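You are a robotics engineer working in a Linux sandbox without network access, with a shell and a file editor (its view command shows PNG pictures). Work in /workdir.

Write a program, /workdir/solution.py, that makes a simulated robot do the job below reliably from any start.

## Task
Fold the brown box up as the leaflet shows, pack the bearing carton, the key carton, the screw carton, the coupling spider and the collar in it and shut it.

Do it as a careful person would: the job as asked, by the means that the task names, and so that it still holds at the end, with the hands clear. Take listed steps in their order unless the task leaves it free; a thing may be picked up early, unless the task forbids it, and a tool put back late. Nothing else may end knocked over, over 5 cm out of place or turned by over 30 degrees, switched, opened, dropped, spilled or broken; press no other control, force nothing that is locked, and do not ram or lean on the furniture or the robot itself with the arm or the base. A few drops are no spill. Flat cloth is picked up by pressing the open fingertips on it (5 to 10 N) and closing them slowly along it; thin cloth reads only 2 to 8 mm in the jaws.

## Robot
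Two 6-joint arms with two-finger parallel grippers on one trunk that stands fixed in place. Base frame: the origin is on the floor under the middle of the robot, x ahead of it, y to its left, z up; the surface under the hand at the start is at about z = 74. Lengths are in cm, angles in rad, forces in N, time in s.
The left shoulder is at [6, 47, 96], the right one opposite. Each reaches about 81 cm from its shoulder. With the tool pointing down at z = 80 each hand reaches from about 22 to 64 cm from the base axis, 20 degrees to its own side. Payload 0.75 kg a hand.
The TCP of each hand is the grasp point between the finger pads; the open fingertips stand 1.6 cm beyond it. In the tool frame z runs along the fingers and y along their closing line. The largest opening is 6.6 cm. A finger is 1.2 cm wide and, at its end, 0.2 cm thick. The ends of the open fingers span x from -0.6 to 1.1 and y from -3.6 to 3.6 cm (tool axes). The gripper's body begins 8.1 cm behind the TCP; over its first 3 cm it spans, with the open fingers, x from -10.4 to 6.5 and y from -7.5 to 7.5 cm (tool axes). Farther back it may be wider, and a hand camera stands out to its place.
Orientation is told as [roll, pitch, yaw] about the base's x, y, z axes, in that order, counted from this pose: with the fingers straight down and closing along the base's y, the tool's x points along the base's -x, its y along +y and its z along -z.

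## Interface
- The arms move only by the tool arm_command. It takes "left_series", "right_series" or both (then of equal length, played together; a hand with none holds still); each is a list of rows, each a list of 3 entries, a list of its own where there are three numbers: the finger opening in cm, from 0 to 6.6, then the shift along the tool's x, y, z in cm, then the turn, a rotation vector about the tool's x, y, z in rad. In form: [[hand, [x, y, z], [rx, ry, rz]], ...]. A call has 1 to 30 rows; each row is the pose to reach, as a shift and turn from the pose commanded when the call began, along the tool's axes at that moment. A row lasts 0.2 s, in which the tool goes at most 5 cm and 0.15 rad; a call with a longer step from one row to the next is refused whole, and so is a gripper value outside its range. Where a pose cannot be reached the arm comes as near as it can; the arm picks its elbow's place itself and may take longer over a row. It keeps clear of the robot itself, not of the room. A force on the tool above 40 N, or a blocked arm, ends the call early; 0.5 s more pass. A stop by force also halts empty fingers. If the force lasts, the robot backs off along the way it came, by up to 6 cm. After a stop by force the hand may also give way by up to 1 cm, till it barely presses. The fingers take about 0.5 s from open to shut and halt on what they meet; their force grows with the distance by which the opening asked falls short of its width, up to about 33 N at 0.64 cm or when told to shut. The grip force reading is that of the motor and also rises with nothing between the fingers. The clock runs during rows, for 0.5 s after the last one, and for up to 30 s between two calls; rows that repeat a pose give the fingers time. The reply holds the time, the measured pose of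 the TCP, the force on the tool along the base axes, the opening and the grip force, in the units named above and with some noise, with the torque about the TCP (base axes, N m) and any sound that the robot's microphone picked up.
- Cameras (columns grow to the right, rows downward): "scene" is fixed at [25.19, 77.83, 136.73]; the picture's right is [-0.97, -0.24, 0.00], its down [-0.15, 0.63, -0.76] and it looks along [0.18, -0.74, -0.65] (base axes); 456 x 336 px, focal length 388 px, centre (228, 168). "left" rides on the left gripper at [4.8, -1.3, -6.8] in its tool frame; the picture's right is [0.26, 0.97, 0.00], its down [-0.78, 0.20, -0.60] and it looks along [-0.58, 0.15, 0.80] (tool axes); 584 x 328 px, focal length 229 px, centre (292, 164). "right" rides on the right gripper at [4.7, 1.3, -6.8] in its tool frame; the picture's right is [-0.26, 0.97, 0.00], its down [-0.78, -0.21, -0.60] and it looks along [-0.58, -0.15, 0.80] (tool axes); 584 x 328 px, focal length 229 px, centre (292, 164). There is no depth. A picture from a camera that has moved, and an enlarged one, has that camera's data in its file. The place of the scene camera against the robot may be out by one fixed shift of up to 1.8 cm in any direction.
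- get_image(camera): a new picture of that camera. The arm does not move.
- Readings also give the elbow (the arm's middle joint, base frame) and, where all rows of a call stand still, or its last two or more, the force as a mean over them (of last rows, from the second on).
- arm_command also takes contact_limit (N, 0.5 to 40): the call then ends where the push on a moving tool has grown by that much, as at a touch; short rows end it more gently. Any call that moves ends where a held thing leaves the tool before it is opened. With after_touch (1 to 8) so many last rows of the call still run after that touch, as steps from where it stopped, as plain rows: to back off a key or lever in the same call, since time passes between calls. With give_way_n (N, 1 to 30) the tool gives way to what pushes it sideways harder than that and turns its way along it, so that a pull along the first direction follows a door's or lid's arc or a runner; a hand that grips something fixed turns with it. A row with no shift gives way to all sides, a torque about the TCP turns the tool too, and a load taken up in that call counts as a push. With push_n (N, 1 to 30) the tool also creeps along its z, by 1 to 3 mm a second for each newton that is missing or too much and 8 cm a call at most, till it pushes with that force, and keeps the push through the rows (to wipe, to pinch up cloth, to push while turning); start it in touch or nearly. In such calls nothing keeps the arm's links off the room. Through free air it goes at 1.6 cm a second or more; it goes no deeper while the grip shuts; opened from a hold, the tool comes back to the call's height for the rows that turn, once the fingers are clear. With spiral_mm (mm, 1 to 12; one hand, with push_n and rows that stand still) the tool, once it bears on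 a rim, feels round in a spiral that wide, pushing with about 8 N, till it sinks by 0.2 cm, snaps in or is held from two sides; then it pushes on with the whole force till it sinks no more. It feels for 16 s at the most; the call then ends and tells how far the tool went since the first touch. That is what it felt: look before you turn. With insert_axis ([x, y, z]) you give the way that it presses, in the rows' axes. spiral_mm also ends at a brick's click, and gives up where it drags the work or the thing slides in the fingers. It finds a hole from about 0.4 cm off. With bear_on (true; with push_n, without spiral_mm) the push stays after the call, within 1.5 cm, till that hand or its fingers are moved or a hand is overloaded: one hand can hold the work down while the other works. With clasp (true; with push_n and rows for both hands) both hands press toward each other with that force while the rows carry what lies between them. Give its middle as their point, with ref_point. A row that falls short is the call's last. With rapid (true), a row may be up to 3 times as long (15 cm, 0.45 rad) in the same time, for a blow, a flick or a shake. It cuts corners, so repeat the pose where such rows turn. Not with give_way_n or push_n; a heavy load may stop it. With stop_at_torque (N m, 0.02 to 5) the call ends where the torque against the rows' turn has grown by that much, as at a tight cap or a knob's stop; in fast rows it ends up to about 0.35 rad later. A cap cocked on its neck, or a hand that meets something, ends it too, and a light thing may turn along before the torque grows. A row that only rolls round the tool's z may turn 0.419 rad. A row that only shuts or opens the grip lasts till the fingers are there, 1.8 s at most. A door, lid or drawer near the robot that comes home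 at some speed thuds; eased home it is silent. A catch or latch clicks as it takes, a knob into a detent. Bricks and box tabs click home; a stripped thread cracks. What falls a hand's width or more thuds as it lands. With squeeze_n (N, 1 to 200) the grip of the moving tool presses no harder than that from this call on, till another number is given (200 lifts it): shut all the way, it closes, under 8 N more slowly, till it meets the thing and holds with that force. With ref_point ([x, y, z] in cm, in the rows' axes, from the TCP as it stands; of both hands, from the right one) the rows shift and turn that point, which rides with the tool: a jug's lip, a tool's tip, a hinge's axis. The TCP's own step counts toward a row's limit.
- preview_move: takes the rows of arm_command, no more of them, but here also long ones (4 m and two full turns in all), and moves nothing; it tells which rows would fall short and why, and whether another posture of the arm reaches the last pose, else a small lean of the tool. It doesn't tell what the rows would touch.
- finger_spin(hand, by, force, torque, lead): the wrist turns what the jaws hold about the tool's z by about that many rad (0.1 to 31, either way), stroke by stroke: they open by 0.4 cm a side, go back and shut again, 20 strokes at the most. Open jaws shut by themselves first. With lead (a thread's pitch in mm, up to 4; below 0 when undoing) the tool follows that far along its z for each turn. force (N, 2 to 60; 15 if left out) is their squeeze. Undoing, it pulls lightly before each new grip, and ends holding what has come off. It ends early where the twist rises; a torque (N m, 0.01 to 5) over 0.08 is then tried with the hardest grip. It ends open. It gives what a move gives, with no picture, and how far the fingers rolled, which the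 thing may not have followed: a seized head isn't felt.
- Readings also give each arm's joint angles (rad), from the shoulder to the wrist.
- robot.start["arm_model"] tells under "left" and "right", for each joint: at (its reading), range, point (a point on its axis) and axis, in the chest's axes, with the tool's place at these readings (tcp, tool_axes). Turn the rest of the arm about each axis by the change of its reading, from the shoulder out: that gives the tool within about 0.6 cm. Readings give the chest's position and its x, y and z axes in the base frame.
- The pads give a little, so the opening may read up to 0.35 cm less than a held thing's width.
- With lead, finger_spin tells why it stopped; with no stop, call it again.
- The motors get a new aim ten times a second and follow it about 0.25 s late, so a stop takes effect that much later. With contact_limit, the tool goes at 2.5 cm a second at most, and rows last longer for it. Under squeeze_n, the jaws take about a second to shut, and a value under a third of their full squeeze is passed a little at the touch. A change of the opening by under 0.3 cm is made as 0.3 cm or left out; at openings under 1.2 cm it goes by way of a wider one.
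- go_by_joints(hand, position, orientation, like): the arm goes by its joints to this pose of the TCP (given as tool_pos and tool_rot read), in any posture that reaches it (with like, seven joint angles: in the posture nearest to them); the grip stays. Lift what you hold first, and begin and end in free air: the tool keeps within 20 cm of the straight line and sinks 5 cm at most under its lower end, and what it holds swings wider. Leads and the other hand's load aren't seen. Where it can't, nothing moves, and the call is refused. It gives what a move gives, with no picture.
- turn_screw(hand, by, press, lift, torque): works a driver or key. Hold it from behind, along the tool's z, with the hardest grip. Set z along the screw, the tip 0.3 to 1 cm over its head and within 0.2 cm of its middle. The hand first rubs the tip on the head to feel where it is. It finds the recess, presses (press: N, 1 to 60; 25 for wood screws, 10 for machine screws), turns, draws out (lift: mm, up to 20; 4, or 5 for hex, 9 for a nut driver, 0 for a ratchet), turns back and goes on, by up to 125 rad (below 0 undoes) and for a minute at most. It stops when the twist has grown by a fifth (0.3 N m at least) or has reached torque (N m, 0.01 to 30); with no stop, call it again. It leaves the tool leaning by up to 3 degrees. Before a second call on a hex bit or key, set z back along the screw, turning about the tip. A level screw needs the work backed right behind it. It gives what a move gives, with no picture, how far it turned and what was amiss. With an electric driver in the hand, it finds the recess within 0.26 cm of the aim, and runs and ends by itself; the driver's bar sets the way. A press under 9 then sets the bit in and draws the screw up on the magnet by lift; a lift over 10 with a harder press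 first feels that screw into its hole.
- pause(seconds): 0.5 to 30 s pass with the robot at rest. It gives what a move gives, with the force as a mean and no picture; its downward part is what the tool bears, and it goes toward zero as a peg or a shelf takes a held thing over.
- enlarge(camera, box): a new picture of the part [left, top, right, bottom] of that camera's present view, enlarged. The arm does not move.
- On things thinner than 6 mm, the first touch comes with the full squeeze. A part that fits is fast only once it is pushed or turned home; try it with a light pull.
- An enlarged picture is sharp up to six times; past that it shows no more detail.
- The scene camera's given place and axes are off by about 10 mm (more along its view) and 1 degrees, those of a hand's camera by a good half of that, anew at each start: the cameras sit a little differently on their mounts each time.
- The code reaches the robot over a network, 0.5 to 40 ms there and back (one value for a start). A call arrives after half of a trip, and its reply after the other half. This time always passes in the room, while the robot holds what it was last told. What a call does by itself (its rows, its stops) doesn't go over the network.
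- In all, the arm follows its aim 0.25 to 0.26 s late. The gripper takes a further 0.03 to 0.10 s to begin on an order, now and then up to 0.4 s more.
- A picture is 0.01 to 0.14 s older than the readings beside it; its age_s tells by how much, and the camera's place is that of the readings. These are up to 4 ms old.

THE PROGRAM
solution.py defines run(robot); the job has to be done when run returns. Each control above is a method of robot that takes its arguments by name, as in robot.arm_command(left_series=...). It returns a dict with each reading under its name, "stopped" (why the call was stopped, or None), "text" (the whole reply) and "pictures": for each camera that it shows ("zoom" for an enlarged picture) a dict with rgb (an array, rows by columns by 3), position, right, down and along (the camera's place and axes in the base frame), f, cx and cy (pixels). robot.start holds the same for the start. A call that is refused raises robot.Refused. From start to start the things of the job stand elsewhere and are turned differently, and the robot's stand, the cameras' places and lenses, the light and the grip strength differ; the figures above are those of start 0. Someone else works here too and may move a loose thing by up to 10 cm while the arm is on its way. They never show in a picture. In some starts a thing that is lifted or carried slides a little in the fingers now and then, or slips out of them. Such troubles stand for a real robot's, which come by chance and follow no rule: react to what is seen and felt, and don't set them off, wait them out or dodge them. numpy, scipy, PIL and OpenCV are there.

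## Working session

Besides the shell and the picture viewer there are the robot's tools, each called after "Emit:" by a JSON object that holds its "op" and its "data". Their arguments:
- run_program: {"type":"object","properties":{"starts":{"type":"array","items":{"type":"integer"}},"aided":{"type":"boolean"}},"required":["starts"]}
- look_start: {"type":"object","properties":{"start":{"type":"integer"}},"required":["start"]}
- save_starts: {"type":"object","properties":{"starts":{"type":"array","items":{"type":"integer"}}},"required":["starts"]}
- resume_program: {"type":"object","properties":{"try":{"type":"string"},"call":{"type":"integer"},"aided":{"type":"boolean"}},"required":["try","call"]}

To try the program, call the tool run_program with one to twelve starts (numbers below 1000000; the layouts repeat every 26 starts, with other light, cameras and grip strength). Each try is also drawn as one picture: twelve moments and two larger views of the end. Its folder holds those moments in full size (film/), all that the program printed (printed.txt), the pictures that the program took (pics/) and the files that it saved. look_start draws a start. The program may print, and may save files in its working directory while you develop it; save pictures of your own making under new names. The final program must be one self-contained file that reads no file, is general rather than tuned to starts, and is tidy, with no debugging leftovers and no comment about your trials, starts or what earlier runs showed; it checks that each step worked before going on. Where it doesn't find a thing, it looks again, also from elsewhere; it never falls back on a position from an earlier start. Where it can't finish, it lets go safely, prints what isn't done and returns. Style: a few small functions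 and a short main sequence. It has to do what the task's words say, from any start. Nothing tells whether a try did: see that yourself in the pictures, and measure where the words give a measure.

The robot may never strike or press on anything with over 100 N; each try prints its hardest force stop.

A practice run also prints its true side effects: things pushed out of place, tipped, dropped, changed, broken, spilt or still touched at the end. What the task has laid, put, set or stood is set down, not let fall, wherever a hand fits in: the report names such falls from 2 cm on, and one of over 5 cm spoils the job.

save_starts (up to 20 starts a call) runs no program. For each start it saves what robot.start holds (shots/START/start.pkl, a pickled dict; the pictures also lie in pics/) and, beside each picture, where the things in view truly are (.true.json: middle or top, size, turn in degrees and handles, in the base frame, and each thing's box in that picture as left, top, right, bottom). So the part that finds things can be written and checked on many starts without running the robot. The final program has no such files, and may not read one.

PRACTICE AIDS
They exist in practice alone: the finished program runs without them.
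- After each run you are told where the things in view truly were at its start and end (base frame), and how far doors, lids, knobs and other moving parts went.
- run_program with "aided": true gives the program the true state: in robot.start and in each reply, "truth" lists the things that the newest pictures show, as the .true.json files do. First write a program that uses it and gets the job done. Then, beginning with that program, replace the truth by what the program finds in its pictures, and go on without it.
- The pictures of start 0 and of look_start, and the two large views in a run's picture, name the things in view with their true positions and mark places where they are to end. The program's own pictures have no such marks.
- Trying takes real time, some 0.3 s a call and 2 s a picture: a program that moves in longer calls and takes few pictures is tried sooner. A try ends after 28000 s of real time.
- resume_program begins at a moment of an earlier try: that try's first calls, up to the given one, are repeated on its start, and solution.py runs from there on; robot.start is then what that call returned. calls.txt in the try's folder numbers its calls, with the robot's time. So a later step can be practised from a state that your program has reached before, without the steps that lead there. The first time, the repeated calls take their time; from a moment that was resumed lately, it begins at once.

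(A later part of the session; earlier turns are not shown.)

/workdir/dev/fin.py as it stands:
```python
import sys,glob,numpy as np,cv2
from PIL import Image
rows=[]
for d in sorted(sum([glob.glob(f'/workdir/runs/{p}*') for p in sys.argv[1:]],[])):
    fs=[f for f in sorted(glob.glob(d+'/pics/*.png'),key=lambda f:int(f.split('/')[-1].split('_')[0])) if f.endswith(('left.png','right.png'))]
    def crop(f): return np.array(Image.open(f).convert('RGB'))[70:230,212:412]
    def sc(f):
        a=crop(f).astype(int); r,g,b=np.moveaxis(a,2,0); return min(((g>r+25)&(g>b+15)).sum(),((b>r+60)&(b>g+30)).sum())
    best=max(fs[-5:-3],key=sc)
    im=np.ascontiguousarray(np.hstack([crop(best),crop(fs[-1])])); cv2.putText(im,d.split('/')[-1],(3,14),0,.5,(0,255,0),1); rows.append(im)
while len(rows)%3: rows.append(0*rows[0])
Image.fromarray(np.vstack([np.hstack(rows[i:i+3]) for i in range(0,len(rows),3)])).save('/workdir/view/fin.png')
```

```bash
cd /workdir && python dev/fin.py 096 && cp view/fin.png view/fin096.png && python dev/fin.py 097 && cp view/fin.png view/fin097.png && grep -H . runs/09[4-7]_*/printed.txt | cut -c1-170; cmp solution.py dev/final_v2.py && echo unchanged; grep -nE "truth|open\(|pickle|json|imwrite|\.save" solution.py
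```

```text
runs/094_start1020/printed.txt:While trying to pack the parts: the bearing carton is not in the fingers
runs/095_start2003/printed.txt:While trying to pack the parts: the bearing carton is not in the fingers
runs/095_start2015/printed.txt:While trying to pack the parts: stopped in row 5 (right hand): the held thing left the tool; the commanded pose is now the measured one
runs/095_start2022/printed.txt:While trying to lift the inner wall: stopped in row 1 (left hand): the force on the tool passed its limit at 40 N (the readings are from af
runs/096_start2016/printed.txt:While trying to slide the box into reach: stopped in row 10 (left hand): the force on the tool passed its limit at 40 N (the readings are f
runs/096_start2016/printed.txt:While trying to pack the parts: the screw carton is not in the fingers
runs/097_start2023/printed.txt:While trying to pack the parts: stopped in row 7 (right hand): the held thing left the tool; the commanded pose is now the measured one
runs/097_start2025/printed.txt:While trying to lift the near side: stopped in row 2 (right hand): the force on the tool passed its limit at 40 N (the readings are from af
runs/097_start2026/printed.txt:While trying to slide the box into reach: stopped in row 13 (left hand): the force on the tool passed its limit at 40 N (the readings are f
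unchanged
1199:def lay_open(rig, box):
```

View /workdir/view/fin096.png

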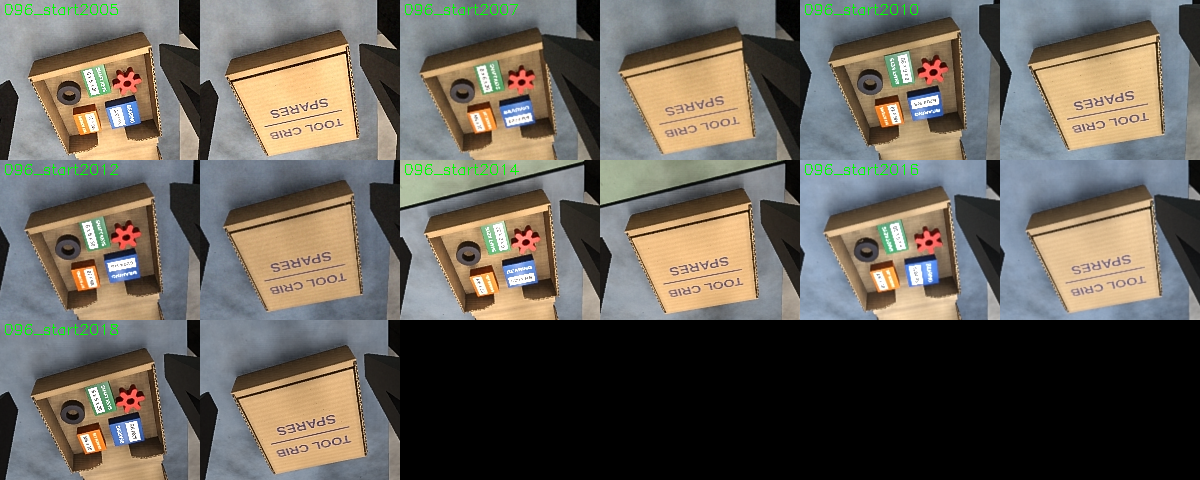

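View /workdir/view/fin097.png

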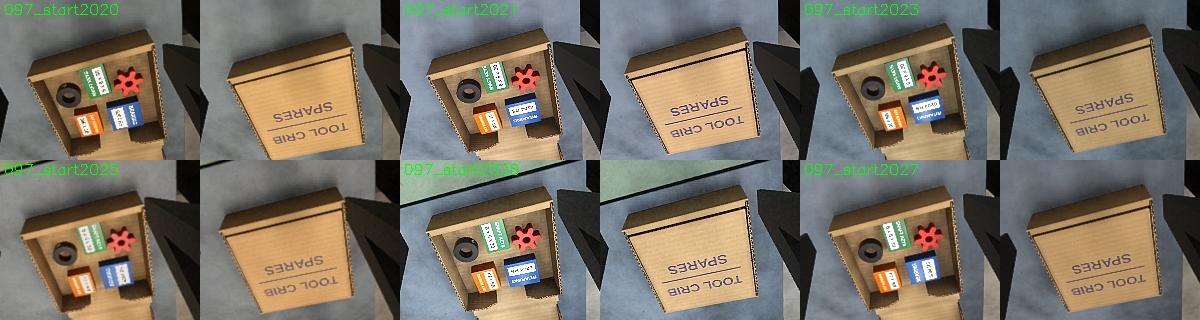

